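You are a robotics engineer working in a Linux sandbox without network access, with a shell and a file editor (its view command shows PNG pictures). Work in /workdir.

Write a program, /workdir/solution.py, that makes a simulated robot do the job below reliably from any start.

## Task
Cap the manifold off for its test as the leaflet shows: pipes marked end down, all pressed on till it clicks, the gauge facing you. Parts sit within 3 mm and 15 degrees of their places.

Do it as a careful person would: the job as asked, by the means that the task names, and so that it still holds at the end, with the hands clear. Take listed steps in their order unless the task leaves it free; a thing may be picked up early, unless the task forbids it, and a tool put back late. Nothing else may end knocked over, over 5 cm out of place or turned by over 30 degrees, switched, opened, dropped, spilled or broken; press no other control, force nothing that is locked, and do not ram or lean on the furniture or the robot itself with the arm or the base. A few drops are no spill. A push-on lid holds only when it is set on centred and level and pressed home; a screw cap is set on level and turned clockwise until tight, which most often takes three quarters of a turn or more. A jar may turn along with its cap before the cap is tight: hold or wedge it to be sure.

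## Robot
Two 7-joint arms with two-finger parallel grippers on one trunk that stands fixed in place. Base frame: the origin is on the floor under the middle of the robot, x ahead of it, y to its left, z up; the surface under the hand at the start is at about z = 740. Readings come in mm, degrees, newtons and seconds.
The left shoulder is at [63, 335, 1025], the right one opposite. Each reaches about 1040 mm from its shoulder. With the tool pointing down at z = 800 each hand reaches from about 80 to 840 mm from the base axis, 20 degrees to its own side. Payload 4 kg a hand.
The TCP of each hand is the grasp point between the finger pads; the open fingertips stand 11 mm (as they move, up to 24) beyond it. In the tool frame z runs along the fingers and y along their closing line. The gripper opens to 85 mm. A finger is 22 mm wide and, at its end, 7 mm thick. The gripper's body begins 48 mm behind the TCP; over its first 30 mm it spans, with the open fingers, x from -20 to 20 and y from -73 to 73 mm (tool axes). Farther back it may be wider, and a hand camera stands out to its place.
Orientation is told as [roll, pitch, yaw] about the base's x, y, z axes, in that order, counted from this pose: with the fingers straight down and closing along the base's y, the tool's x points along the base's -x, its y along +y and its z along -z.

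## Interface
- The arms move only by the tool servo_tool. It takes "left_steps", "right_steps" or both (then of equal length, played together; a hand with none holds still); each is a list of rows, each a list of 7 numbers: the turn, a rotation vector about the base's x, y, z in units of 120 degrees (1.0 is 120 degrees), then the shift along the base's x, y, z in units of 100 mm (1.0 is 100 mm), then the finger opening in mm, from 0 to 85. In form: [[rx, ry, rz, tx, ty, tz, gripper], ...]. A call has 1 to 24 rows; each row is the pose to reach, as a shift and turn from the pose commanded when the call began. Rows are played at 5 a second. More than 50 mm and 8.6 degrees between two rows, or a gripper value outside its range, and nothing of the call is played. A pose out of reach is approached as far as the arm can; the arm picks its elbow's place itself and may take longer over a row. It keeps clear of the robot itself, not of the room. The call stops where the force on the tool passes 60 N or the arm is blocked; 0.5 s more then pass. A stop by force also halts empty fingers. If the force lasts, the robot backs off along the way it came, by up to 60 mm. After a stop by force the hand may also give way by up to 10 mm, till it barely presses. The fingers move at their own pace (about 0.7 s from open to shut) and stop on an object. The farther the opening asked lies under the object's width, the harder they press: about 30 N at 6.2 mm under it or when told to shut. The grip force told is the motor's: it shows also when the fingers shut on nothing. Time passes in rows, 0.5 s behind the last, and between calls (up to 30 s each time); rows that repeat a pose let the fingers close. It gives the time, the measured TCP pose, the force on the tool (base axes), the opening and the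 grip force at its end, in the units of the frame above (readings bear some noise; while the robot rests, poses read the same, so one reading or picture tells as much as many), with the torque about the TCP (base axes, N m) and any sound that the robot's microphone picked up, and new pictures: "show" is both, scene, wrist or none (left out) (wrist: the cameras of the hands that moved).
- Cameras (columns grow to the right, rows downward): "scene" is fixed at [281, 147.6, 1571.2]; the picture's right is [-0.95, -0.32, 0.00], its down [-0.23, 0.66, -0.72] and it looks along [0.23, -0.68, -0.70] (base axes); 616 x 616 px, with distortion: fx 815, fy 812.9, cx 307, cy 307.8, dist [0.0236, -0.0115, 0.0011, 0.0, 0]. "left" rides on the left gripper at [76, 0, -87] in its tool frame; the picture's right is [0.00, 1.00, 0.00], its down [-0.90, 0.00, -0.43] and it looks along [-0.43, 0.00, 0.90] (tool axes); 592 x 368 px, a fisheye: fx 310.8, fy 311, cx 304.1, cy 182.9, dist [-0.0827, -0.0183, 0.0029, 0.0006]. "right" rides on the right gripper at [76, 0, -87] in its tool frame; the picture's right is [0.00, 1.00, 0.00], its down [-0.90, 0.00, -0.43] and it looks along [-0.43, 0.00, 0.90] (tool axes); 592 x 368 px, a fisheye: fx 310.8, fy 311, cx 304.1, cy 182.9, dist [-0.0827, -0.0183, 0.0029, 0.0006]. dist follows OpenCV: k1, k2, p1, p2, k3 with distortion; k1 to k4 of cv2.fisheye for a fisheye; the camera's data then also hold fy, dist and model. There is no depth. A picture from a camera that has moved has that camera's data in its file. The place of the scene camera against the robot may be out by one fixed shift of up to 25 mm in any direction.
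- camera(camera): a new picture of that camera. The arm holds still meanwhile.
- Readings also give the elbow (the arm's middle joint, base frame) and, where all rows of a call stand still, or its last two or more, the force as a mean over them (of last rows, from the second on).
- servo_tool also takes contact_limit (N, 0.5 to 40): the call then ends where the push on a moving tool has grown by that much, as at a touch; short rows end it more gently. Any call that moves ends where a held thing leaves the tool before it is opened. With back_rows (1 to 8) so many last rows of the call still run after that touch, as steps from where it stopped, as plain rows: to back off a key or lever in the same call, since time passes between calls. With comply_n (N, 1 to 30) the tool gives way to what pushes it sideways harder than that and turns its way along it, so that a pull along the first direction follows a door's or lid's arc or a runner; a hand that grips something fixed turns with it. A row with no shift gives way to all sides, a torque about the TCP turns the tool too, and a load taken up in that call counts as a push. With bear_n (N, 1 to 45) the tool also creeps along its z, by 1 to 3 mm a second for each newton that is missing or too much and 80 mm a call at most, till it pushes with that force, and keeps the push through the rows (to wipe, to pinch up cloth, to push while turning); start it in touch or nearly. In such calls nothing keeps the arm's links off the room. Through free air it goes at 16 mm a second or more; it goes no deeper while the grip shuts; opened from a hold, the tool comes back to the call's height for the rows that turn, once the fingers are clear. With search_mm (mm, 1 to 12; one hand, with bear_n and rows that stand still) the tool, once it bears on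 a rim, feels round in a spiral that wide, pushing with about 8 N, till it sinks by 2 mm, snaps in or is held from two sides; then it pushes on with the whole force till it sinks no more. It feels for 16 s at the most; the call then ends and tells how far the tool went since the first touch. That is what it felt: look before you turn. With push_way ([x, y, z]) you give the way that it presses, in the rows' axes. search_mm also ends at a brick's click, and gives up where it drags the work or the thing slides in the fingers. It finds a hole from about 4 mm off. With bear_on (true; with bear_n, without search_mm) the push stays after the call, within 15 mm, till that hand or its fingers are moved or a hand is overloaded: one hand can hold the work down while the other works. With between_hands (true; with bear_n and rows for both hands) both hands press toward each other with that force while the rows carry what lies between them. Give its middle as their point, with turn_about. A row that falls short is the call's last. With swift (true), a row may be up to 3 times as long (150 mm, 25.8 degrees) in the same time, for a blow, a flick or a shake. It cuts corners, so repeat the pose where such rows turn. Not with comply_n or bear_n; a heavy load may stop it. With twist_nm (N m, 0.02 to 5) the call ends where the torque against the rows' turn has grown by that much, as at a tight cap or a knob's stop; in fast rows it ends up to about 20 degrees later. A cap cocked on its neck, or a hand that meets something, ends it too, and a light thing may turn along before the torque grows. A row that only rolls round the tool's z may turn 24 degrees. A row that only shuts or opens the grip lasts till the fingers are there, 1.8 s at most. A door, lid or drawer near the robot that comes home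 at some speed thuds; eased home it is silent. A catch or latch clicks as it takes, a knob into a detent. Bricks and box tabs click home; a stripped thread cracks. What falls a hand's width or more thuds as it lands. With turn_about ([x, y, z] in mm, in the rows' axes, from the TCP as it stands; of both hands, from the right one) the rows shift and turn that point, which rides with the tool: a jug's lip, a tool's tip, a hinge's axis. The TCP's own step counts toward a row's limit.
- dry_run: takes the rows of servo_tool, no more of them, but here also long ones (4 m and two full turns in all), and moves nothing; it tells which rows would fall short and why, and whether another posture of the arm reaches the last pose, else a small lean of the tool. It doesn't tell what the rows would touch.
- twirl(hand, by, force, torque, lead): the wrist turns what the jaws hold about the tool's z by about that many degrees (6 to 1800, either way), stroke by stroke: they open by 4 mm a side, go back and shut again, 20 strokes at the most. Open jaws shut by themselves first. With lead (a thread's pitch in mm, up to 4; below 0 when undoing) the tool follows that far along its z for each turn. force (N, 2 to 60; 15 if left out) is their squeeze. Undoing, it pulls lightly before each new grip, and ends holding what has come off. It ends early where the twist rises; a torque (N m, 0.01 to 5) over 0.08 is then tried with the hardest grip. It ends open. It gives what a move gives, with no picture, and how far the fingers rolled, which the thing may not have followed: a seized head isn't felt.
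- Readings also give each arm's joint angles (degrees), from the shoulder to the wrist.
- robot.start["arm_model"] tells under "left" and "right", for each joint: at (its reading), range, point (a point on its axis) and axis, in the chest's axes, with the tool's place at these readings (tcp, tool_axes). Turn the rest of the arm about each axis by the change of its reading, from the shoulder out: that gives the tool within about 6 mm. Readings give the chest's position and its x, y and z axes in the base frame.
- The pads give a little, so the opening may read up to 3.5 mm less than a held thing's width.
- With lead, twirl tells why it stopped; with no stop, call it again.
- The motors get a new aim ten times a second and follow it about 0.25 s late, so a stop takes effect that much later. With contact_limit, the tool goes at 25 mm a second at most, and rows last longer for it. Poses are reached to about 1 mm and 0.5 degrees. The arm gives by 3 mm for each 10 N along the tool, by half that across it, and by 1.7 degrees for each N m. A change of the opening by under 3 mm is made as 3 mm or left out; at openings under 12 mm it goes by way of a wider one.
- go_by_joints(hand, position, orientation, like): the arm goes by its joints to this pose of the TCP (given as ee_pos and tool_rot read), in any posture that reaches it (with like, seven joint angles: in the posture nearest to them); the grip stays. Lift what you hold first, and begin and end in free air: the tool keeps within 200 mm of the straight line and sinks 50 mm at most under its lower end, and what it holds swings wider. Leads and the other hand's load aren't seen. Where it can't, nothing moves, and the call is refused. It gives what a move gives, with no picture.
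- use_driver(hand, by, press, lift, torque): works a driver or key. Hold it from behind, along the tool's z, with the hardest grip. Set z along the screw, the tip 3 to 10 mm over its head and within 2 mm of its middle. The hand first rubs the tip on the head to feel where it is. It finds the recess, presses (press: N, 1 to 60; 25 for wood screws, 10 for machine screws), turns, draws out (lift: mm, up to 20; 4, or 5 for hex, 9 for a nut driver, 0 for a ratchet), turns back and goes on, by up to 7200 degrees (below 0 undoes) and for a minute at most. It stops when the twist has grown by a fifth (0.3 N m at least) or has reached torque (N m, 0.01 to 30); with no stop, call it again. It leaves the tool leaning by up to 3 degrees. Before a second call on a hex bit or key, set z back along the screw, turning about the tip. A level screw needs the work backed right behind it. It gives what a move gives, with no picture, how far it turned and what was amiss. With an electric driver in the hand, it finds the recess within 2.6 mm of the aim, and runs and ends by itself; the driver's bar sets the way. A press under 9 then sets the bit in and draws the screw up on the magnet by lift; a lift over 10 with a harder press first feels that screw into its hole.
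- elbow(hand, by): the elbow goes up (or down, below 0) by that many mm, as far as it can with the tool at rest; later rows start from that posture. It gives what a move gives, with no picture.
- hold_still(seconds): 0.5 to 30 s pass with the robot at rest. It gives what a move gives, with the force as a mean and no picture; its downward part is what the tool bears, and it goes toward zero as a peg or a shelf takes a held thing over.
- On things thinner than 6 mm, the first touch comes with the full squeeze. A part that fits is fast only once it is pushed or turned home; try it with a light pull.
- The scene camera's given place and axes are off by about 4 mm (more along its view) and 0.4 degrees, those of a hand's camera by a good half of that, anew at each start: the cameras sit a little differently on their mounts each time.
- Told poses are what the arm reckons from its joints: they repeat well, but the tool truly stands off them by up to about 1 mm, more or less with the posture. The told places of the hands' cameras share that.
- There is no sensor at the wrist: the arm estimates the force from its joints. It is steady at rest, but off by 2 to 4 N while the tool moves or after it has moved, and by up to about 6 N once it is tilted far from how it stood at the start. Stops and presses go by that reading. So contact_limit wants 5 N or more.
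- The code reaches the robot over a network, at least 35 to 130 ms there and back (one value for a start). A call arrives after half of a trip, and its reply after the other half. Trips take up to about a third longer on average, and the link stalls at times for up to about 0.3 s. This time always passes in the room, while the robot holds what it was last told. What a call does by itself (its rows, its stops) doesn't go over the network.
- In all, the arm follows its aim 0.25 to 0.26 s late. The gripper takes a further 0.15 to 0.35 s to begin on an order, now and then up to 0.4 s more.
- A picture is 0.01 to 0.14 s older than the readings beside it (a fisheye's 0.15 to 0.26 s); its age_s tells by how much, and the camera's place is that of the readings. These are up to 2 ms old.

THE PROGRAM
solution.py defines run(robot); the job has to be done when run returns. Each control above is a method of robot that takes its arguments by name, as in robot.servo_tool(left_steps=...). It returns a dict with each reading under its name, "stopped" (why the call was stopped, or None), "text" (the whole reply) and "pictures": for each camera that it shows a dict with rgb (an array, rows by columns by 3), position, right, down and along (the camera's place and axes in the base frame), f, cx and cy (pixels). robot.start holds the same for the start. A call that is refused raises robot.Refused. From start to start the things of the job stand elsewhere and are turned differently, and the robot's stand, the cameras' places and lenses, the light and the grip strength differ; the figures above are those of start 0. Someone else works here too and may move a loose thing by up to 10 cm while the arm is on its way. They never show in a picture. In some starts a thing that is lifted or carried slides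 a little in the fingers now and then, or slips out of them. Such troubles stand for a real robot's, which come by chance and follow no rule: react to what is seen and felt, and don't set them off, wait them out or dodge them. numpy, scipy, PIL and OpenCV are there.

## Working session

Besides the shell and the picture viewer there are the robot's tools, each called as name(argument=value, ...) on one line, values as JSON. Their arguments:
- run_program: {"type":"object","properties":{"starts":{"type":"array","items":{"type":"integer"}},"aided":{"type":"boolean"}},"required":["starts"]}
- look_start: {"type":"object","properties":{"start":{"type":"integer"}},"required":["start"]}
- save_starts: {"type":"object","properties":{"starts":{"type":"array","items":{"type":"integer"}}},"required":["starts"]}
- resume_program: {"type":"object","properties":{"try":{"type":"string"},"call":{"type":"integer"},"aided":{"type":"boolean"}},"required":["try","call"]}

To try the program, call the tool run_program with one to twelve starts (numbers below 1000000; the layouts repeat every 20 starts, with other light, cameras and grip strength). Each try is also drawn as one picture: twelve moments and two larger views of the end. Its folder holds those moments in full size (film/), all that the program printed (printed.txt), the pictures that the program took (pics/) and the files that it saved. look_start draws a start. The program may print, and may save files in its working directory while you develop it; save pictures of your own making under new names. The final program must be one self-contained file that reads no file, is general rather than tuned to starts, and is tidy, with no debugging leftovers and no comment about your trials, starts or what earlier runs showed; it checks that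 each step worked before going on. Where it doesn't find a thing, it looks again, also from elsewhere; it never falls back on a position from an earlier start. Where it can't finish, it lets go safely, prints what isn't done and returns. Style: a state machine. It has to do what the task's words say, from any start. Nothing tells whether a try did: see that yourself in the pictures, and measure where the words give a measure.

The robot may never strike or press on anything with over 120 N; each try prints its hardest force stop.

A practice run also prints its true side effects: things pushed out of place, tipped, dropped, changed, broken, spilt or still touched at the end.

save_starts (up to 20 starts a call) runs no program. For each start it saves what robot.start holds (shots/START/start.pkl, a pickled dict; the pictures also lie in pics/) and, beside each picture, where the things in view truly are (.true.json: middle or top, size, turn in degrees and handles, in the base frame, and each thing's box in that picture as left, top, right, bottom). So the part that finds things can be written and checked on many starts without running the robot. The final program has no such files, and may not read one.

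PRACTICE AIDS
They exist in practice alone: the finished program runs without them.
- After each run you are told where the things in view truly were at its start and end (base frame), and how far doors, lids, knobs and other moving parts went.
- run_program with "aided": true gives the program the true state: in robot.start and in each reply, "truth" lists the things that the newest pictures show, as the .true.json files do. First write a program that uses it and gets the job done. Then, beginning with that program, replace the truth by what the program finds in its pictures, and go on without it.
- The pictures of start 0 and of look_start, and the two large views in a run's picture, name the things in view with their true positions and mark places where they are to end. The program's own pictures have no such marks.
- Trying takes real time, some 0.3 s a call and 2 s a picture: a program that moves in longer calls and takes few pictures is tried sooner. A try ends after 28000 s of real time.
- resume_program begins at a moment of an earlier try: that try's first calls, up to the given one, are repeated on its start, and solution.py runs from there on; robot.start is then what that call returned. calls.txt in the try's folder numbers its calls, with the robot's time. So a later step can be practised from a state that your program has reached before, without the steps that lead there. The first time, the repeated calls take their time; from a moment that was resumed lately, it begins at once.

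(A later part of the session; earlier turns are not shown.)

```bash
cd /workdir; cat src/d_vision.py src/e_world.py
```

```text
# --------------------------------------------------------------------------------- vision

# A colour's hue, the spread of that, and how much tint it needs where it is dark.
HUES = {"red": (3, 17, 0.35), "yellow": (52, 11, 0.5), "green": (130, 52, 0.15), "blue": (222, 38, 0.25),
        "brass": (42, 30, 0.7), "wood": (30, 10, 0.7)}
CONFUSED = {"brass": ("yellow", "wood"), "yellow": ("brass",), "wood": ("brass",), "black": ("plate",),
            "white": ("light",)}
PLAIN = {"collar": "brass", "plate": "brass", "light": "black", "hole": "white"}  # only not that look


def alike(look, other):
    return look not in PLAIN and (look == other or other in CONFUSED.get(look, ()))


def colour_balance(rgb):
    """The colour cast and the brightness of the grey bench, which fills most of a picture."""
    pixels = rgb[(rgb.mean(2) > 45) & (rgb.max(2) < 245)].astype(float)
    grey = pixels.mean(1, keepdims=True)
    return np.median(pixels / grey, axis=0), np.median(grey)


def fill(canvas, spots, value=1):
    hull = cv2.convexHull((np.clip(spots, -8000, 8000) * 16).astype(np.int32))
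    cv2.fillConvexPoly(canvas, hull, value, shift=4)


def grown(mask, by):
    return cv2.dilate(mask.astype(np.uint8), np.ones((2 * int(by) + 1,) * 2, np.uint8)) > 0


class Picture:
    """A picture of the hand's fisheye camera, and what its pixels look like.

    mount is the camera's true pose in the frame of its told pose.
    """

    def __init__(self, data, tool, opening, balance, mount):
        axes = Rotation.from_matrix(np.array([data["right"], data["down"], data["along"]]).T)
        self.told = pose(data["position"], axes.as_rotvec(degrees=True))
        self.camera = self.told @ mount
        self.focal = np.array([data["f"], data["fy"]])
        self.centre = np.array([data["cx"], data["cy"]])
        self.distortion = np.array([*data["dist"][::-1], 1.0])
        cast, self.brightness = balance
        self.rgb = (data["rgb"] / cast).astype(np.float32)
        self.glare = data["rgb"][..., :2].min(2) > 240
        self.looks = {}
        rows, columns = np.indices(self.rgb.shape[:2])
        lens = np.hypot(columns - self.centre[0], rows - self.centre[1]) < 0.48 * self.rgb.shape[1]
        fingers = np.zeros(lens.shape, np.uint8)
        for piece in finger_pieces(round(opening)):
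            fill(fingers, self.project(apply(tool, piece[piece[:, 2] > -72])))
        self.usable = (lens & ~grown(fingers, 6)).astype(np.float32)

    @property
    def eye(self):
        return self.camera[:3, 3]

    def project(self, points):
        local = apply(inverse(self.camera), points)
        radius = np.hypot(local[..., 0], local[..., 1]) + 1e-9
        angle = np.minimum(np.arctan2(radius, local[..., 2]), 1.4)
        bent = angle * np.polyval(self.distortion, angle ** 2)
        return local[..., :2] * (bent / radius)[..., None] * self.focal + self.centre

    def ray(self, pixel):
        offset = (np.asarray(pixel) - self.centre) / self.focal
        angle = bent = length(offset) + 1e-9
        for _ in range(15):
            angle = bent / np.polyval(self.distortion, angle ** 2)
        return self.camera[:3, :3] @ [*(offset / bent * np.sin(angle)), np.cos(angle)]

    def point_at(self, ray, height):
        return self.eye + ray * (height - self.eye[2]) / min(ray[2], -1e-3)

    def shows(self, point):
        column, row = self.project(point).round().astype(int)
        return 0 <= row < self.usable.shape[0] and 0 <= column < self.usable.shape[1] and self.usable[row, column] > 0

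    def overlooks(self, point):
        """Whether the point is in view, near and well below the camera."""
        towards = point - self.eye
        return self.shows(point) and -towards[2] > 0.65 * length(towards) and length(towards) < 420

    def look(self, name):
        """For each pixel, from 0 to 1, how well it agrees with this look."""
        if name not in self.looks:
            self.looks[name] = self.classify(name).astype(np.float32)
        return self.looks[name]

    def classify(self, name):
        high, low = self.rgb.max(2), self.rgb.min(2)
        if name in HUES:
            middle, spread, need = HUES[name]
            hue = cv2.cvtColor(self.rgb, cv2.COLOR_RGB2HSV)[..., 0]
            tint = (high - low) / ((1 - need) * high + need * self.brightness)
            match = ramp(np.abs((hue - middle + 180) % 360 - 180), 1.3 * spread, 0.7 * spread) * ramp(tint, 0.08, 0.5)
            return np.maximum(match, 0.6 * self.glare) if name == "brass" else match
        if name == "black":
            return ramp(high / self.brightness, 0.55, 0.2)
        if name == "white":
            around = cv2.medianBlur(np.clip(low, 0, 255).astype(np.uint8), 61).astype(np.float32)
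            return ramp((low - around) / np.maximum(1.5 * self.brightness - around, 30), 0.1, 0.9)
        return 1 - self.look(PLAIN[name])

    def patches(self, body, others, height):
        """The patches that have the body's look and size and belong to no known thing, with a ray to each."""
        for look in sorted({solid.look for solid in body.solids if solid is body.solids[0] or solid.look in HUES}):
            known = np.zeros(self.usable.shape, np.uint8)
            for other in others:
                for solid in other.solids:
                    if alike(look, solid.look):
                        fill(known, self.project(apply(other.frame, solid.corners)))
            unexplained = (self.look(look) * self.usable > 0.62) & ~grown(known, 3)
            count, labels, stats, middles = cv2.connectedComponentsWithStats(unexplained.astype(np.uint8))
            for label in range(1, count):
                pixels, ray = stats[label, cv2.CC_STAT_AREA], self.ray(middles[label])
                area = pixels * (length(self.point_at(ray, height) - self.eye) / self.focal[0]) ** 2
                if pixels > 15 and ray[2] < -0.55 and 0.06 < area / body.radius ** 2 < 7:
                    yield labels == label, ray

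    def evidence(self, body, others, height, points):
        """For each point, from 0 to 1, how much it is covered by such patches."""
        cover = np.any([0 * self.usable, *(patch for patch, _ in self.patches(body, others, height))], axis=0)
        cover = cv2.GaussianBlur(cover.astype(np.float32), (0, 0), 4)
        return map_coordinates(cover, self.project(points).T[::-1], order=0)


class Window:
    """The surroundings of a body in a picture, seen anew as by a pinhole camera aimed at it.

    Each pixel holds, for each look of the body, what is gained by covering it with that look.
    Pixels that other things hide count for nothing, and nothing is gained where the look is
    to be expected anyway. What lies below floor is hidden in a holder.
    """

    def __init__(self, picture, body, frame, others, pixel=0.3, margin=10, floor=-np.inf):
        self.picture, self.body, self.pixel, self.floor = picture, body, pixel, floor
        corners = apply(frame, body.corners)
        ahead = corners.mean(0) - picture.eye
        self.range = length(ahead)
        across = np.cross(picture.camera[:3, 1], ahead)
        axes = np.column_stack([across, np.cross(ahead, across), ahead])
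        self.axes = axes / np.linalg.norm(axes, axis=0)
        self.focal, self.origin = self.range / pixel, np.zeros(2)
        spots = self.project(corners)
        self.origin = spots.min(0) - margin / pixel
        self.size = tuple(np.minimum(np.ptp(spots, axis=0) + 2 * margin / pixel, 900).astype(int)[::-1])
        grid = np.indices(self.size)[::-1].transpose(1, 2, 0)
        self.source = picture.project(picture.eye + self.ray(grid)).astype(np.float32)
        self.looks = sorted({solid.look for solid in body.solids} - {None})
        self.main = self.looks.index(body.solids[0].look)
        hidden, *expected = self.masks(others, apply(frame, body.core))
        self.visible = self.sample(picture.usable) * ~hidden
        self.telling = [self.visible * ~mask for mask in expected]
        self.matches = [self.sample(picture.look(look)) for look in self.looks]
        self.gains = [(2 * match - 2 if look in PLAIN else np.minimum(2 * match - 1, ~mask)) * self.visible
                      for look, match, mask in zip(self.looks, self.matches, expected)]

    def sample(self, image):
        return cv2.remap(image, self.source, None, cv2.INTER_LINEAR)

    def project(self, points):
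        local = (points - self.picture.eye) @ self.axes
        return self.focal * local[..., :2] / np.maximum(local[..., 2:], 20) - self.origin

    def ray(self, spots):
        return np.append((spots + self.origin) / self.focal, np.ones_like(spots[..., :1]), -1) @ self.axes.T

    def masks(self, others, core):
        """Where other things stand before the body's core, and where they show each of its looks."""
        masks = np.zeros((1 + len(self.looks), *self.size), np.uint8)
        nearer = core + (self.picture.eye - core) / self.range
        for other in others:
            points = apply(inverse(other.frame), [*core, *nearer])
            for solid in other.solids:
                distances, stepped = solid.distance(points).reshape(2, -1)
                hides = not solid.flat and (stepped < np.maximum(distances, 0)).any()
                spots = self.project(apply(other.frame, solid.corners))
                for mask, applies in zip(masks, [hides, *(alike(look, solid.look) for look in self.looks)]):
                    if applies:
                        fill(mask, spots)
        return [grown(mask, 2 / self.pixel) for mask in masks]

    def draw(self, frame):
        """The body at this pose: each pixel holds its look's number, counted from 1."""
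        canvas = np.zeros(self.size, np.uint8)
        eye = (self.picture.eye - frame[:3, 3]) @ frame[:3, :3]
        for solid in sorted(self.body.solids, key=lambda solid: (not solid.flat, -length(solid.centre - eye))):
            corners = apply(frame, solid.corners)
            corners[:, 2] = np.maximum(corners[:, 2], self.floor)
            fill(canvas, self.project(corners), self.looks.index(solid.look) + 1 if solid.look else 255)
        return canvas

    def score(self, frame):
        canvas = self.draw(frame)
        return sum(float(gain[canvas == number].sum()) for number, gain in enumerate(self.gains, 1))

    def border(self, canvas):
        return grown(canvas, 4 / self.pixel) & ~grown(canvas, 1.5 / self.pixel)

    def chart(self, frame):
        """How well the body stands out when shifted across the window, and the spot that the chart starts at."""
        canvas = self.draw(frame)
        if not canvas.any():
            return np.zeros((1, 1), np.float32), self.project(frame[:3, 3])
        stencils = np.array([canvas == number + 1 for number in range(len(self.looks))], np.float32)
        border = self.border(canvas)
        stencils[self.main] -= 0.5 * border
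        left, top, width, height = cv2.boundingRect((canvas + border).astype(np.uint8))
        scores = sum(cv2.matchTemplate(gain, stencil[top:top + height, left:left + width], cv2.TM_CCORR)
                     for gain, stencil in zip(self.gains, stencils))
        return scores - 0.5 * border.sum(), self.project(frame[:3, 3]) - (left, top)

    def slide(self, frame):
        """The pose at the same height and orientation that stands out best, and its score."""
        scores, start = self.chart(frame)
        _, score, _, best = cv2.minMaxLoc(scores)
        return placed(frame, self.picture.point_at(self.ray(start + best), frame[2, 3])), score

    def scores_at(self, frame, points):
        """How well the body, in this orientation, stands out at each of the points."""
        scores, start = self.chart(frame)
        return map_coordinates(scores, (self.project(points) - start).T[::-1], order=1, cval=-1e6)

    def tally(self, frame):
        """For each look, the pixels drawn, telling, in view and matching; then the same round the body."""
        canvas = self.draw(frame)
        rows = []
        for index, (look, match) in enumerate(zip(self.looks, self.matches)):
            region = canvas == index + 1
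            layers = (region, self.telling[index], self.visible, match * self.visible)
            rows.append([layer[region].sum() for layer in layers])
        border = self.border(canvas) * self.telling[self.main]
        return np.array(rows + [[border.sum()] * 3 + [(border * self.matches[self.main]).sum()]])


@dataclass
class Agreement:
    seen: float
    match: float
    spill: float

    @property
    def quality(self):
        return self.match - self.spill if self.seen > 0.5 else 0


def agreement(windows, frame):
    """The shares of the body that can be made out and that match, and of its border that look like it."""
    tally = sum(window.tally(frame) for window in windows)
    drawn, telling, visible, matched = tally[:-1].T
    large = visible > 0.1 * visible.sum()
    if not large.any():
        return Agreement(0, 0, 1)
    return Agreement(telling.sum() / drawn.sum(), (matched[large] / visible[large]).min(),
                     (tally[-1, 3] + 1) / (tally[-1, 2] + 1))


SHIFTS, TURNS = np.eye(6)[:3], 2 * np.eye(6)[3:]
ON_BENCH, ANY_WAY = [SHIFTS[0], SHIFTS[1], TURNS[2]], [*SHIFTS, *TURNS]


def refine(windows, frame, ways, step=2.0):
    """Moves a pose along the given ways (shift, turn) till the body covers its looks best."""
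    ways = np.array(ways, float)

    def moved(amounts):
        change = amounts @ ways
        return placed(pose(turn=change[3:]) @ frame, frame[:3, 3] + change[:3])

    def total(amounts):
        return sum(window.score(moved(amounts)) for window in windows)

    amounts = np.zeros(len(ways))
    best = total(amounts)
    for _ in range(60):
        before = amounts
        for change in np.eye(len(ways)) * step:
            for trial in (amounts + change, amounts - change):
                score = total(trial)
                if score > best:
                    best, amounts = score, trial
                    break
        if amounts is before:
            step /= 2
            if step < windows[0].pixel / 3:
                break
    return moved(amounts), best


def marked_end(pictures, frame):
    """Which end of a pipe has the dark ring: 1 for its frame's top, -1 for its bottom, 0 if unclear."""
    def ring_depth(picture, height):
        angles = np.radians(heading(apply(inverse(frame), picture.eye)) + np.arange(-40, 41, 10))
        points = apply(frame, [[(7.5 * np.cos(a), 7.5 * np.sin(a), height + along) for a in angles]
                               for along in np.arange(-8, 8.1, 0.5)])
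        if not (picture.shows(points[0, 4]) and picture.shows(points[-1, 4])):
            return 0
        spots = picture.project(points).astype(np.float32)
        profile = cv2.remap(picture.rgb.max(2), spots, None, cv2.INTER_LINEAR).mean(1)
        return 1 - profile[8:-8].min() / max(min(profile[:4].mean(), profile[-4:].mean()), 1)

    top, bottom = (max(ring_depth(picture, height) for picture in pictures) for height in (19, -19))
    return np.sign(top - bottom) if abs(top - bottom) > 0.12 else 0


def calibrate(pictures, manifold):
    """The camera's mount and the manifold's frame that best explain the sockets in the pictures."""
    mouth, sightings = Body("socket"), []
    for picture in pictures:
        for place in MOUTHS:
            frame = manifold @ shift(*place)
            if picture.overlooks(frame[:3, 3]):
                frame, _ = Window(picture, mouth, frame, [], 0.5, 8).slide(frame)
                window = Window(picture, mouth, frame, [], 0.25, 4)
                frame, _ = refine([window], frame, SHIFTS[:2], step=1)
                found = agreement([window], frame)
                if found.seen > 0.95 and found.match > 0.5:
                    sightings.append((picture.told, place, apply(inverse(picture.camera), frame[:3, 3])))

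    def unpack(values):
        return pose(values[:3], values[3:6]), manifold @ pose(values[6:9], Z * values[9])

    def misses(values):
        mount, frame = unpack(values)
        rows = []
        for told, place, seen in sightings:
            expected = apply(inverse(told @ mount) @ frame, place)
            rows.append(seen * length(expected) / length(seen) - expected)
        return np.array(rows)

    def weighed(values):
        return np.concatenate([misses(values).ravel() / 0.25, values[:3] / 2, values[3:6] / 0.25, values[8:9] / 0.15])

    if len(sightings) < 2 * len(pictures):
        return None
    values = least_squares(weighed, np.zeros(10), loss="soft_l1").x
    return unpack(values) if np.median(np.linalg.norm(misses(values), axis=1)) < 0.8 else None


# ---------------------------------------------------------------------------------- world

BENCH = 740
HOLE_FLOOR = 6  # how far above the bench a part stands in the rack or the block
GOOD, POOR = 0.55, 0.3  # agreement between a body and its pictures
ROUND = ("pipe", "liner", "stop end")


class World:
    """What is known of the bench and the things on it."""

    def __init__(self):
        self.bench = BENCH
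        self.manifold, self.rack, self.block = Body("manifold"), Body("rack"), Body("block")
        self.parts = [Body("gauge")]
        self.parts += [Body(kind, colour) for kind in ("handle", "pipe") for colour in OUTLET_COLOURS]
        self.parts += [Body(kind) for kind in ("liner", "stop end") for _ in OUTLETS]
        self.seated = []
        self.decoys = []  # (name, position) where something merely looked like a part

    def others(self, body=None):
        bodies = [self.manifold, self.rack, self.block, *self.parts]
        return [other for other in bodies if other is not body and other.frame is not None]

    def loose(self):
        return [part for part in self.parts if part not in self.seated]

    def support(self, point, body=None):
        """The height of whatever is there to stand on at this point."""
        height = self.bench
        for other in self.others(body):
            local = apply(inverse(other.frame), point)
            for solid in other.solids:
                if solid.flat and (np.abs(local - solid.centre) < solid.half)[:2].all():
                    height = max(height, other.position[2] + 2 * solid.half[2])
        return height

    def resting(self, body, frame):
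        """The same pose, raised or lowered till the body rests there."""
        level = self.support(frame[:3, 3], body)
        if lean(frame) < 10 and body.kind in ("pipe", "liner", "gauge"):
            level = min(level, self.bench + HOLE_FLOOR)
        return shift(z=level - body.bottom(frame)) @ frame

    def window(self, picture, body, frame, pixel=0.3, margin=10):
        floor = self.support(frame[:3, 3], body) if lean(frame) < 10 else -np.inf
        return Window(picture, body, frame, self.others(body), pixel, margin, floor)

    def agreement(self, pictures, body, frame):
        return agreement([self.window(picture, body, frame, 0.5, 6) for picture in pictures], frame)

    def guesses(self, picture, body, ray, any_way):
        """For each way of resting, the pose near this ray that the picture favours; the best first."""
        def on_ray(frame):
            frame = self.resting(body, placed(frame, picture.point_at(ray, self.bench + 10)))
            return self.resting(body, placed(frame, picture.point_at(ray, frame[2, 3])))

        pixel = np.clip(body.radius / 40, 0.7, 3)
        window = self.window(picture, body, on_ray(np.eye(4)), pixel, body.radius + 10)
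        best = [max((window.slide(on_ray(frame)) for frame in headings), key=lambda found: found[1])
                for headings in rests_of(body.kind)[:None if any_way else 1]]
        return [self.resting(body, frame) for frame, _ in sorted(best, key=lambda found: -found[1])]

    def seek(self, picture, body, any_way=False, least=GOOD):
        """The pose where the picture shows this body best, or None."""
        best = None
        for _, ray in picture.patches(body, self.others(body), self.bench + 10):
            frame = self.guesses(picture, body, ray, any_way)[0]
            if self.plausible(picture, body, frame[:3, 3], any_way):
                window = self.window(picture, body, frame, np.clip(body.radius / 60, 0.5, 2), 8)
                frame, _ = refine([window], frame, ON_BENCH)
                quality = agreement([window], frame).quality
                if quality > least:
                    best, least = frame, quality
        return best

    def plausible(self, picture, body, point, anywhere):
        """Whether the body can be at this point; unless it has strayed, it is with the rest of the kit."""
        if any(name == str(body) and length((point - decoy)[:2]) < 20 for name, decoy in self.decoys):
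            return False
        if body is self.manifold:
            return True
        if not picture.overlooks(point) or self.ground(point) > self.bench + 60:
            return False
        if body.kind in ("pipe", "liner"):
            return anywhere or self.support(point) > self.bench + HOLE_FLOOR
        return anywhere or length(point - self.manifold.position) < 330

    def update(self, picture):
        """Forgets the loose parts that have left their places, and seeks those that are missing."""
        for part in self.loose():
            if part.frame is not None and picture.overlooks(part.position):
                found = self.agreement([picture], part, part.frame)
                if found.seen > 0.7 and found.match < POOR:
                    part.frame = None
        absent = set()
        for body in [self.rack, *self.loose()]:
            if body.frame is None and str(body) not in absent:
                body.frame = self.seek(picture, body)
                if body.frame is None:
                    absent.add(str(body))
                elif body.kind == "gauge" and self.block.frame is None:
                    self.block.frame = placed(self.manifold.frame, (*body.position[:2], self.bench))
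                    body.frame = self.resting(body, body.frame)

    def fit(self, pictures, body, frame, ways):
        """The pose near this one that explains the pictures best, and its score."""
        return refine([self.window(picture, body, frame) for picture in pictures], frame, ways)

    def examine(self, pictures, body, any_way):
        """The body's pose from close pictures, the first from above; None if it is not there."""
        ray = body.position - pictures[0].eye
        fits = [self.fit(pictures, body, guess, ON_BENCH) for guess in self.guesses(pictures[0], body, ray, any_way)]
        frame, score = max(fits, key=lambda fit: fit[1])
        for start in [frame, body.frame, *self.lodgings(pictures, body)] if any_way else []:
            free, _ = self.fit(pictures, body, start, ANY_WAY)
            free, free_score = self.fit(pictures, body, free, ANY_WAY)
            if free_score - 0.1 * abs(free_score) > score and self.is_borne(body, free):
                frame, score = free, free_score - 0.1 * abs(free_score)
        if body.kind in ROUND and lean(frame) < 1:
            frame = shift(*frame[:3, 3])
        found = self.agreement(pictures, body, frame)
        return frame if (found.seen > 0.25 and found.match - found.spill > POOR if any_way else found.quality > GOOD) else None

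    def gaps(self, points, without, limit):
        return np.minimum(self.clearances(points, without, limit), points[:, 2] - self.bench)

    def is_borne(self, body, frame):
        """Whether the body, in this pose, lies on something."""
        points = apply(frame, np.vstack([body.corners * (1, 1, share) for share in np.linspace(0, 1, 6)]))
        return self.gaps(points, body, 10).min() < 4 and body.bottom(frame) > self.bench - 4

    def lodgings(self, pictures, body):
        """Likely poses of a part that may have come to rest on anything, any way up."""
        span = np.arange(-90, 91, 4)
        points = np.array(list(product(span, span, range(4, 160, 4)))) + (*body.position[:2], self.bench)
        gaps = self.gaps(points, body, body.radius)
        points = points[(gaps > 0) & (gaps < body.radius)]
        evidence = sum(picture.evidence(body, self.others(body), self.bench + 20, points) for picture in pictures)
        fits = []
        for _ in range(4):
            peak = points[evidence.argmax()]
            near = np.linalg.norm(points - peak, axis=1) < body.radius
            evidence[near] = 0
            fits += self.best_attitudes(pictures, body, peak, points[near])
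        return [frame for frame, _ in sorted(fits, key=lambda fit: -fit[1])[:4]]

    def best_attitudes(self, pictures, body, middle, points):
        """Rough fits of the body, at any of the points round a middle."""
        pixel = body.radius / 30
        windows = [self.window(picture, body, shift(*middle), pixel, 2 * body.radius) for picture in pictures]
        found = []
        for attitude in attitudes_of(body.kind):
            scores = sum(window.scores_at(placed(attitude, middle), points) for window in windows)
            found.append((placed(attitude, points[scores.argmax()]), scores.max()))
        return [refine(windows, frame, ANY_WAY) for frame, _ in sorted(found, key=lambda fit: -fit[1])[:5]]

    def ground(self, points):
        """The height of the bench under each point, with the leaflet that leans behind the manifold."""
        x, y, _ = apply(inverse(self.manifold.frame), points).T
        return self.bench + np.where(y > -300, np.clip(1.7 * (x - 112), 0, 265), 0) + 500 * (y < -540)

    def clearances(self, points, without, limit=10):
        """The distance of each point from the things on the bench, up to a limit."""
        return np.min([body.distances(points, limit) for body in self.others(without)], axis=0)

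    def headroom(self, clouds):
        """For each cloud of points, how far it must rise to pass well over everything."""
        corners = [apply(body.frame, solid.corners) for body in self.others() for solid in body.solids]
        low, high = np.array([(each.min(0) - 12, each.max(0) + 12) for each in corners]).transpose(1, 0, 2)
        rises = []
        for points in clouds:
            over = ((points[:, None, :2] > low[:, :2]) & (points[:, None, :2] < high[:, :2])).all(2)
            unknown = np.linalg.norm((points - self.manifold.position)[:, :2], axis=1) > 380
            level = np.maximum(np.where(over, high[:, 2], 0).max(1), self.ground(points) + np.where(unknown, 110, 35))
            rises.append((level + 6 - points[:, 2]).max())
        return np.array(rises)
```

```bash
cd /workdir; cat src/f_arm.py src/g_plan.py
```

```text
# ------------------------------------------------------------------------------------ arm

DOWN = turn(Y, 180)  # the tool with its fingers straight down
CAMERA = np.array([76, 0, -87])  # in the tool's frame
SHOULDER = np.array([60, -335, 1025])
UPPER_ARM, FOREARM, HAND = 421, 314, 310
REACH = 731  # from the shoulder to the wrist
BRISK, LADEN, CAREFUL, CREEP = 40, 28, 16, 4  # mm a row
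PICTURE = dict(rest=3, show="wrist")  # ends a move with a picture, taken at rest


class Slipped(Exception):
    """The part has left the fingers."""


class Blocked(Exception):
    """The arm has met something, or has not got where it was sent."""


def tool_pose(position, angles=(0, 0, 0)):
    return pose(position, Rotation.from_euler("xyz", angles, degrees=True).as_rotvec(degrees=True)) @ DOWN


def angles_of(tool):
    """Roll, pitch and yaw, the last within the span that the wrist can turn through."""
    roll, pitch, yaw = Rotation.from_matrix((tool @ DOWN)[:3, :3]).as_euler("xyz", degrees=True)
    return np.array([roll, pitch, (yaw + 70) % 360 - 70])


def along(waypoints, pace):
    """Evenly spaced poses through the waypoints, from the first to the last."""
    values = np.array([(*point[:3, 3], *angles_of(point)) for point in waypoints])
    changes = np.diff(values, axis=0)
    effort = np.maximum(np.linalg.norm(changes[:, :3], axis=1) / pace, np.abs(changes[:, 3:]).sum(1) / 8)
    passed = np.cumsum([0, *effort + 1e-6])
    marks = np.linspace(0, passed[-1], 1 + int(np.ceil(passed[-1])))
    return [tool_pose(row[:3], row[3:]) for row in np.array([np.interp(marks, passed, each) for each in values.T]).T]


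def viewpoint(point, height, slant=8, yaw=0):
    """The tool's pose from which the camera, so high above a point, sees it at this slant."""
    yaw = max(yaw, heading(point - SHOULDER) - 5)
    tool = tool_pose((0, 0, 0), (0, 0, yaw))
    eye = point + apply(turn(Z, yaw), (-height * np.tan(np.radians(slant)), 0, height))
    return placed(tool, eye - apply(tool, CAMERA))


def within_reach(tool):
    """Whether the arm gets to this pose with its elbow up, and its wrist neither straight nor at an end."""
    wrist = apply(tool, (0, 0, -HAND)) - SHOULDER
    span, bearing = length(wrist), heading(wrist)
    if not 330 < span < REACH:
        return False
    droop = np.arccos((span ** 2 + FOREARM ** 2 - UPPER_ARM ** 2) / (2 * span * FOREARM)) - np.arcsin(wrist[2] / span)
    forearm = apply(turn(Z, bearing), (np.cos(droop), 0, -np.sin(droop))) @ tool[:3, :3]  # in the tool's axes
    bend = np.degrees(np.arccos(forearm[2]))
    swung = angles_of(tool)[2] - bearing - 180
    twist = swung + (-heading(forearm[:2]) - swung + 180) % 360 - 180
    sideways = abs(turn(Z, bearing)[:3, 1] @ tool[:3, 2])
    inward = np.cos(np.radians(bend)) * np.sin(droop) < -tool[2, 2] + 0.5 * sideways
    return 28 < bend < 110 and inward and (-200 if lean(tool @ DOWN) < 20 else -172) < twist < 168


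def drawn_in(tool):
    """The pose, moved level towards the shoulder as far as it takes to be in easy reach."""
    wrist = apply(tool, (0, 0, -HAND)) - SHOULDER
    excess = 1 - np.sqrt((REACH - 7) ** 2 - wrist[2] ** 2) / length(wrist[:2])
    return shift(*-max(excess, 0) * wrist[:2]) @ tool


class Arm:
    """The right arm: its measured pose (tool), the pose last asked of it (aim), and its moves."""

    def __init__(self, robot):
        self.robot = robot
        self.grip = 85  # the opening asked for
        self.clicks = 0  # catches heard to take, less those heard to let go
        self.read(robot.start)
        self.aim = self.tool

    def read(self, reply):
        self.reply = reply
        self.tool = tool_pose(reply["right_ee_pos"], reply["right_tool_rot"])
        self.opening = reply["right_gripper_width"]

    def row(self, goal):
        return [*turn_between(self.aim, goal) / 120, *(goal - self.aim)[:3, 3] / 100, self.grip]

    def servo(self, poses, **options):
        """Plays one call's rows, and tells whether a touch that was asked for ended them."""
        self.read(self.robot.servo_tool(right_steps=[self.row(each) for each in poses], **options))
        goal, tool = poses[-1], self.tool
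        position = np.where(np.abs(goal - tool)[:3, 3] < 1.6, goal[:3, 3], tool[:3, 3])
        self.aim = placed(goal if length(turn_between(goal, tool)) < 1.2 else tool, position)
        heard = " ".join(re.findall(r"heard: (.*)", self.reply["text"]))
        self.clicks += heard.count("snap") - heard.count("pop")
        stopped = self.reply["stopped"]
        if stopped and "left the tool" in stopped:
            raise Slipped()
        if stopped and not {"contact_limit", "bear_n"} & set(options):
            raise Blocked(stopped)
        if "out of reach" in self.reply["text"]:
            raise Blocked("out of reach")
        return bool(stopped)

    def follow(self, legs, pace=BRISK, rest=0, **options):
        """Goes along each leg, a list of waypoints, in turn, and rests at the end for so many rows."""
        poses = [self.aim]
        for leg in legs:
            poses += along([poses[-1], *leg], pace)[1:]
        poses = poses[1:] + poses[-1:] * rest
        while len(poses) > 22:
            if self.servo(poses[:19], **{key: options[key] for key in options if key != "show"}):
                return True
            poses = along([self.aim, poses[19]], 1.2 * pace)[1:] + poses[20:]
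        return self.servo(poses, **options)

    def move(self, goal, pace=BRISK, **options):
        return self.follow([[goal]], pace, **options)

    def touch(self, goal, force=8):
        """Creeps to the goal, and tells whether something was met on the way."""
        return self.move(goal, CREEP, contact_limit=force)

    def settle(self, goal):
        """Goes to the goal as exactly as the arm can."""
        for _ in range(2):
            if is_near(self.tool, goal, 1, 0.7):
                return
            self.move(goal, CAREFUL, rest=3)
        if not is_near(self.tool, goal, 2.5, 3):
            raise Blocked("the pose was not reached")

    def bear(self, force, rows, **options):
        self.servo([self.aim] * rows, bear_n=force, **options)

        self.grip = opening
        self.servo([self.aim] * 2)

    def can_follow(self, legs):
        poses = [self.aim]
        for leg in legs:
            way = along([poses[-1], *leg], BRISK)
            poses += [way[index] for index in np.unique(np.linspace(1, len(way) - 1, 24 // len(legs)).astype(int))]
        return "fall short" not in self.robot.dry_run(right_steps=[self.row(each) for each in poses[1:]])["text"]

    def make_room(self, goal):
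        """Draws the left hand aside if the right one is to come near it."""
        lack = goal[1, 3] + 180 - self.reply["left_ee_pos"][1]
        if lack > 0:
            steps = np.linspace(0, min(lack + 150, 500), 14)[1:]
            self.read(self.robot.servo_tool(left_steps=[[0, 0, 0, 0, step / 100, 0, 85] for step in steps]))


# ------------------------------------------------------------------------------- planning

@dataclass(frozen=True)
class Fitting:
    """How a kind of part is held and seated."""
    width: float  # between the fingers
    tips: float  # the height of the fingertips in the part's frame
    home: float  # the height of its middle in the manifold's frame, once it is on
    depth: float  # how far it goes in or on
    short: float  # how far short of home the fingers let it go
    clicks: int  # as it goes home


FITTINGS = {"handle": Fitting(14, -7, 71.5, 9.5, 1, 1), "pipe": Fitting(15, 0, 98.7, 22, 3, 1),
            "liner": Fitting(15, 3, 131, 21.8, 10, 0), "stop end": Fitting(26, -11, 133.5, 23.5, 3, 1),
            "gauge": Fitting(49, -6, 98, 21.5, 3, 1)}

# Where else a part can be held: the closing line, the width along it and the point between the pads.
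HOLDS = {"handle": [(Y, 14, (0, 0, 0)), (X, 41, (0, 0, 3)), (Z, 20, (0, 0, 0)), (Y, 6, (19, 0, 3))],
         "pipe": [(X, 15, (0, 0, along)) for along in (0, 18, -18, 36, -36)],
         "liner": [(X, 15, (0, 0, 8)), (X, 11, (0, 0, -6)), (Z, 23, (0, 0, 0))],
         "stop end": [(X, 26, (0, 0, 0)), (Z, 29, (0, 0, 0))],
         "gauge": [(Y, 49, DIAL), (X, 24, DIAL), (Y, 15, (0, 0, -24)), (X, 15, (0, 0, -24))]}


@dataclass
class Grasp:
    tool: np.ndarray
    frame: np.ndarray  # the part's, turned as its symmetry allows
    width: float
    opening: int  # on the way to and from the part

    @property
    def in_hand(self):
        return inverse(self.tool) @ self.frame

    def backed(self, by):
        return self.tool @ shift(z=-by)


def twins(part):
    """The frames that leave a part looking the same."""
    step = 15 if part.kind in ROUND else 180 if part.kind == "handle" else 360
    return [part.frame @ turn(Z, angle) for angle in range(0, 360, step)]


def above_ground(world, grasp):
    points = apply(grasp.tool, hand_points(round(grasp.width)))
    return (points[:, 2] - world.ground(points)).min() > 1


def room_for(world, part, grasp):
    """How near the open hand comes to other things on its way down to a grasp; below 0 if there is no way."""
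    if not (within_reach(grasp.tool) and within_reach(grasp.backed(42)) and above_ground(world, grasp)):
        return -1
    room = np.inf
    for back, up in ((0, 0), (10, 0), (20, 0), (30, 0), (42, 0), (42, 25), (42, 50), (42, 80)):
        points = apply(shift(z=up) @ grasp.backed(back), hand_points(grasp.opening))
        room = min(room, world.clearances(points, part).min())
        if room < 0:
            break
    return room


def with_free_tips(world, part, grasps):
    """The grasps whose fingertips are in nothing: a quick first sifting."""
    tips = np.vstack([apply(grasp.tool, tip_points(grasp.opening)) for grasp in grasps])
    free = (world.clearances(tips, part) > 0) & (tips[:, 2] > world.ground(tips))
    return [grasp for grasp, each in zip(grasps, free.reshape(len(grasps), -1)) if each.all()]


def fitting_grasps(world, part):
    """The clear grasps from straight above with which an upright part can be fitted."""
    fitting = FITTINGS[part.kind]
    hold = shift(z=fitting.tips + fingertip(fitting.width)) @ DOWN
    frames = sorted(twins(part), key=lambda frame: abs(angles_of(frame @ hold)[2])) if lean(part.frame) < 8 else []
    for spare, room in ((16, 3), (8, 2)):
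        for frame in frames:
            grasp = Grasp(frame @ hold, frame, fitting.width, fitting.width + spare)
            if room_for(world, part, grasp) > room:
                yield grasp


def any_grasps(part):
    """Grasps of a part however it lies, the deep, the steep and the central ones first."""
    rated = {}
    for frame, (rank, (axis, width, point)), side in product(twins(part), enumerate(HOLDS[part.kind]), (1, -1)):
        closing, middle = side * frame[:3, :3] @ axis, apply(frame, point)
        key = (*closing.round(2), *middle.round())
        if abs(closing[2]) > 0.72 or key in rated:
            continue
        steep = tool_pose(middle, (np.degrees(np.arcsin(closing[2])), 0, heading(closing) - 90))
        base = rank / 2 + 6 * abs(closing[2]) + abs(heading(closing) - 90) / 200
        rated[key] = [(base + abs(tilt) / 20 + 12 / depth + aside ** 2 / 16 + 12 / spare,
                       Grasp(steep @ turn(Y, tilt) @ shift(aside, 0, depth - fingertip(width)), frame, width, width + spare))
                      for tilt, depth, aside, spare in product(range(-60, 61, 15), (12, 8, 5, 2), (0, 4, -4, 8, -8), (12, 6))]
    return [grasp for _, grasp in sorted(chain(*rated.values()), key=lambda pair: pair[0])]


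def free_spots(world, part):
    """Places on the bench in front of the manifold, the roomiest first."""
    spots = apply(world.manifold.frame, list(product(range(-230, -90, 26), range(-240, 180, 30), [0])))
    detours = np.linalg.norm(spots - apply(world.manifold.frame, (-150, 0, 0)), axis=1)
    return spots[np.argsort(detours / 20 - world.clearances(spots + 15 * Z, part, 70))[:12]]


def placements(world, part, grasp, rest, spots, drop=0):
    """The clear ways to set a held part down on one of the spots, resting like this, or so far above."""
    def set_down(frame, spot):
        frame = placed(frame, spot + Z * (drop - part.bottom(placed(frame, 0))))
        return Grasp(frame @ inverse(grasp.in_hand), frame, grasp.width, grasp.opening)

    first = set_down(rest, spots[0])
    if lean(first.tool @ DOWN) < 65 and above_ground(world, first):
        for spot, yaw in product(spots, (0, 45, -45, 90, 135, 180, 225, 270)):
            place = set_down(turn(Z, yaw - angles_of(first.tool)[2]) @ rest, spot)
            if room_for(world, part, place) > 8:
                yield place


def rests_by_merit(part):
    """Upright is best; a part that is upside down is laid on its side first."""
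    return [headings[0] for headings in rests_of(part.kind) if lean(headings[0]) < 135]


def righting_grasps(world, part):
    """The clear grasps after which a part can be set down in the open, those that right it first."""
    grasps, spots, rooms = with_free_tips(world, part, any_grasps(part)), free_spots(world, part), {}
    for rest, least in [*product(rests_by_merit(part), (4, 1.5)), (None, 3), (None, 1.5), (None, 0)]:
        for index, grasp in enumerate(grasps):
            if rest is None or (rest @ inverse(grasp.in_hand))[2, 2] < -0.42:
                if index not in rooms:
                    rooms[index] = room_for(world, part, grasp)
                if rooms[index] > least and (rest is None or any(placements(world, part, grasp, rest, spots))):
                    yield grasp


def route(world, start, goal, points):
    """Legs that take the points (in the tool's frame) up, across as low as is safe, and down."""
    poses = along([start, goal], 15)
    for _ in range(2):  # rising shortens the reach, and drawing in changes what lies below
        heights = np.array([each[2, 3] for each in poses])
        heights += np.maximum(world.headroom([apply(each, points) for each in poses]), 0)
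        for _ in range(len(poses) ** 2):  # pulled taut
            heights[1:-1] = np.maximum(heights[1:-1], (heights[:-2] + heights[2:]) / 2)
        poses = [drawn_in(placed(each, (*each[:2, 3], height))) for each, height in zip(poses, heights)]
    return [poses[:1], poses[1:], [goal]]
```

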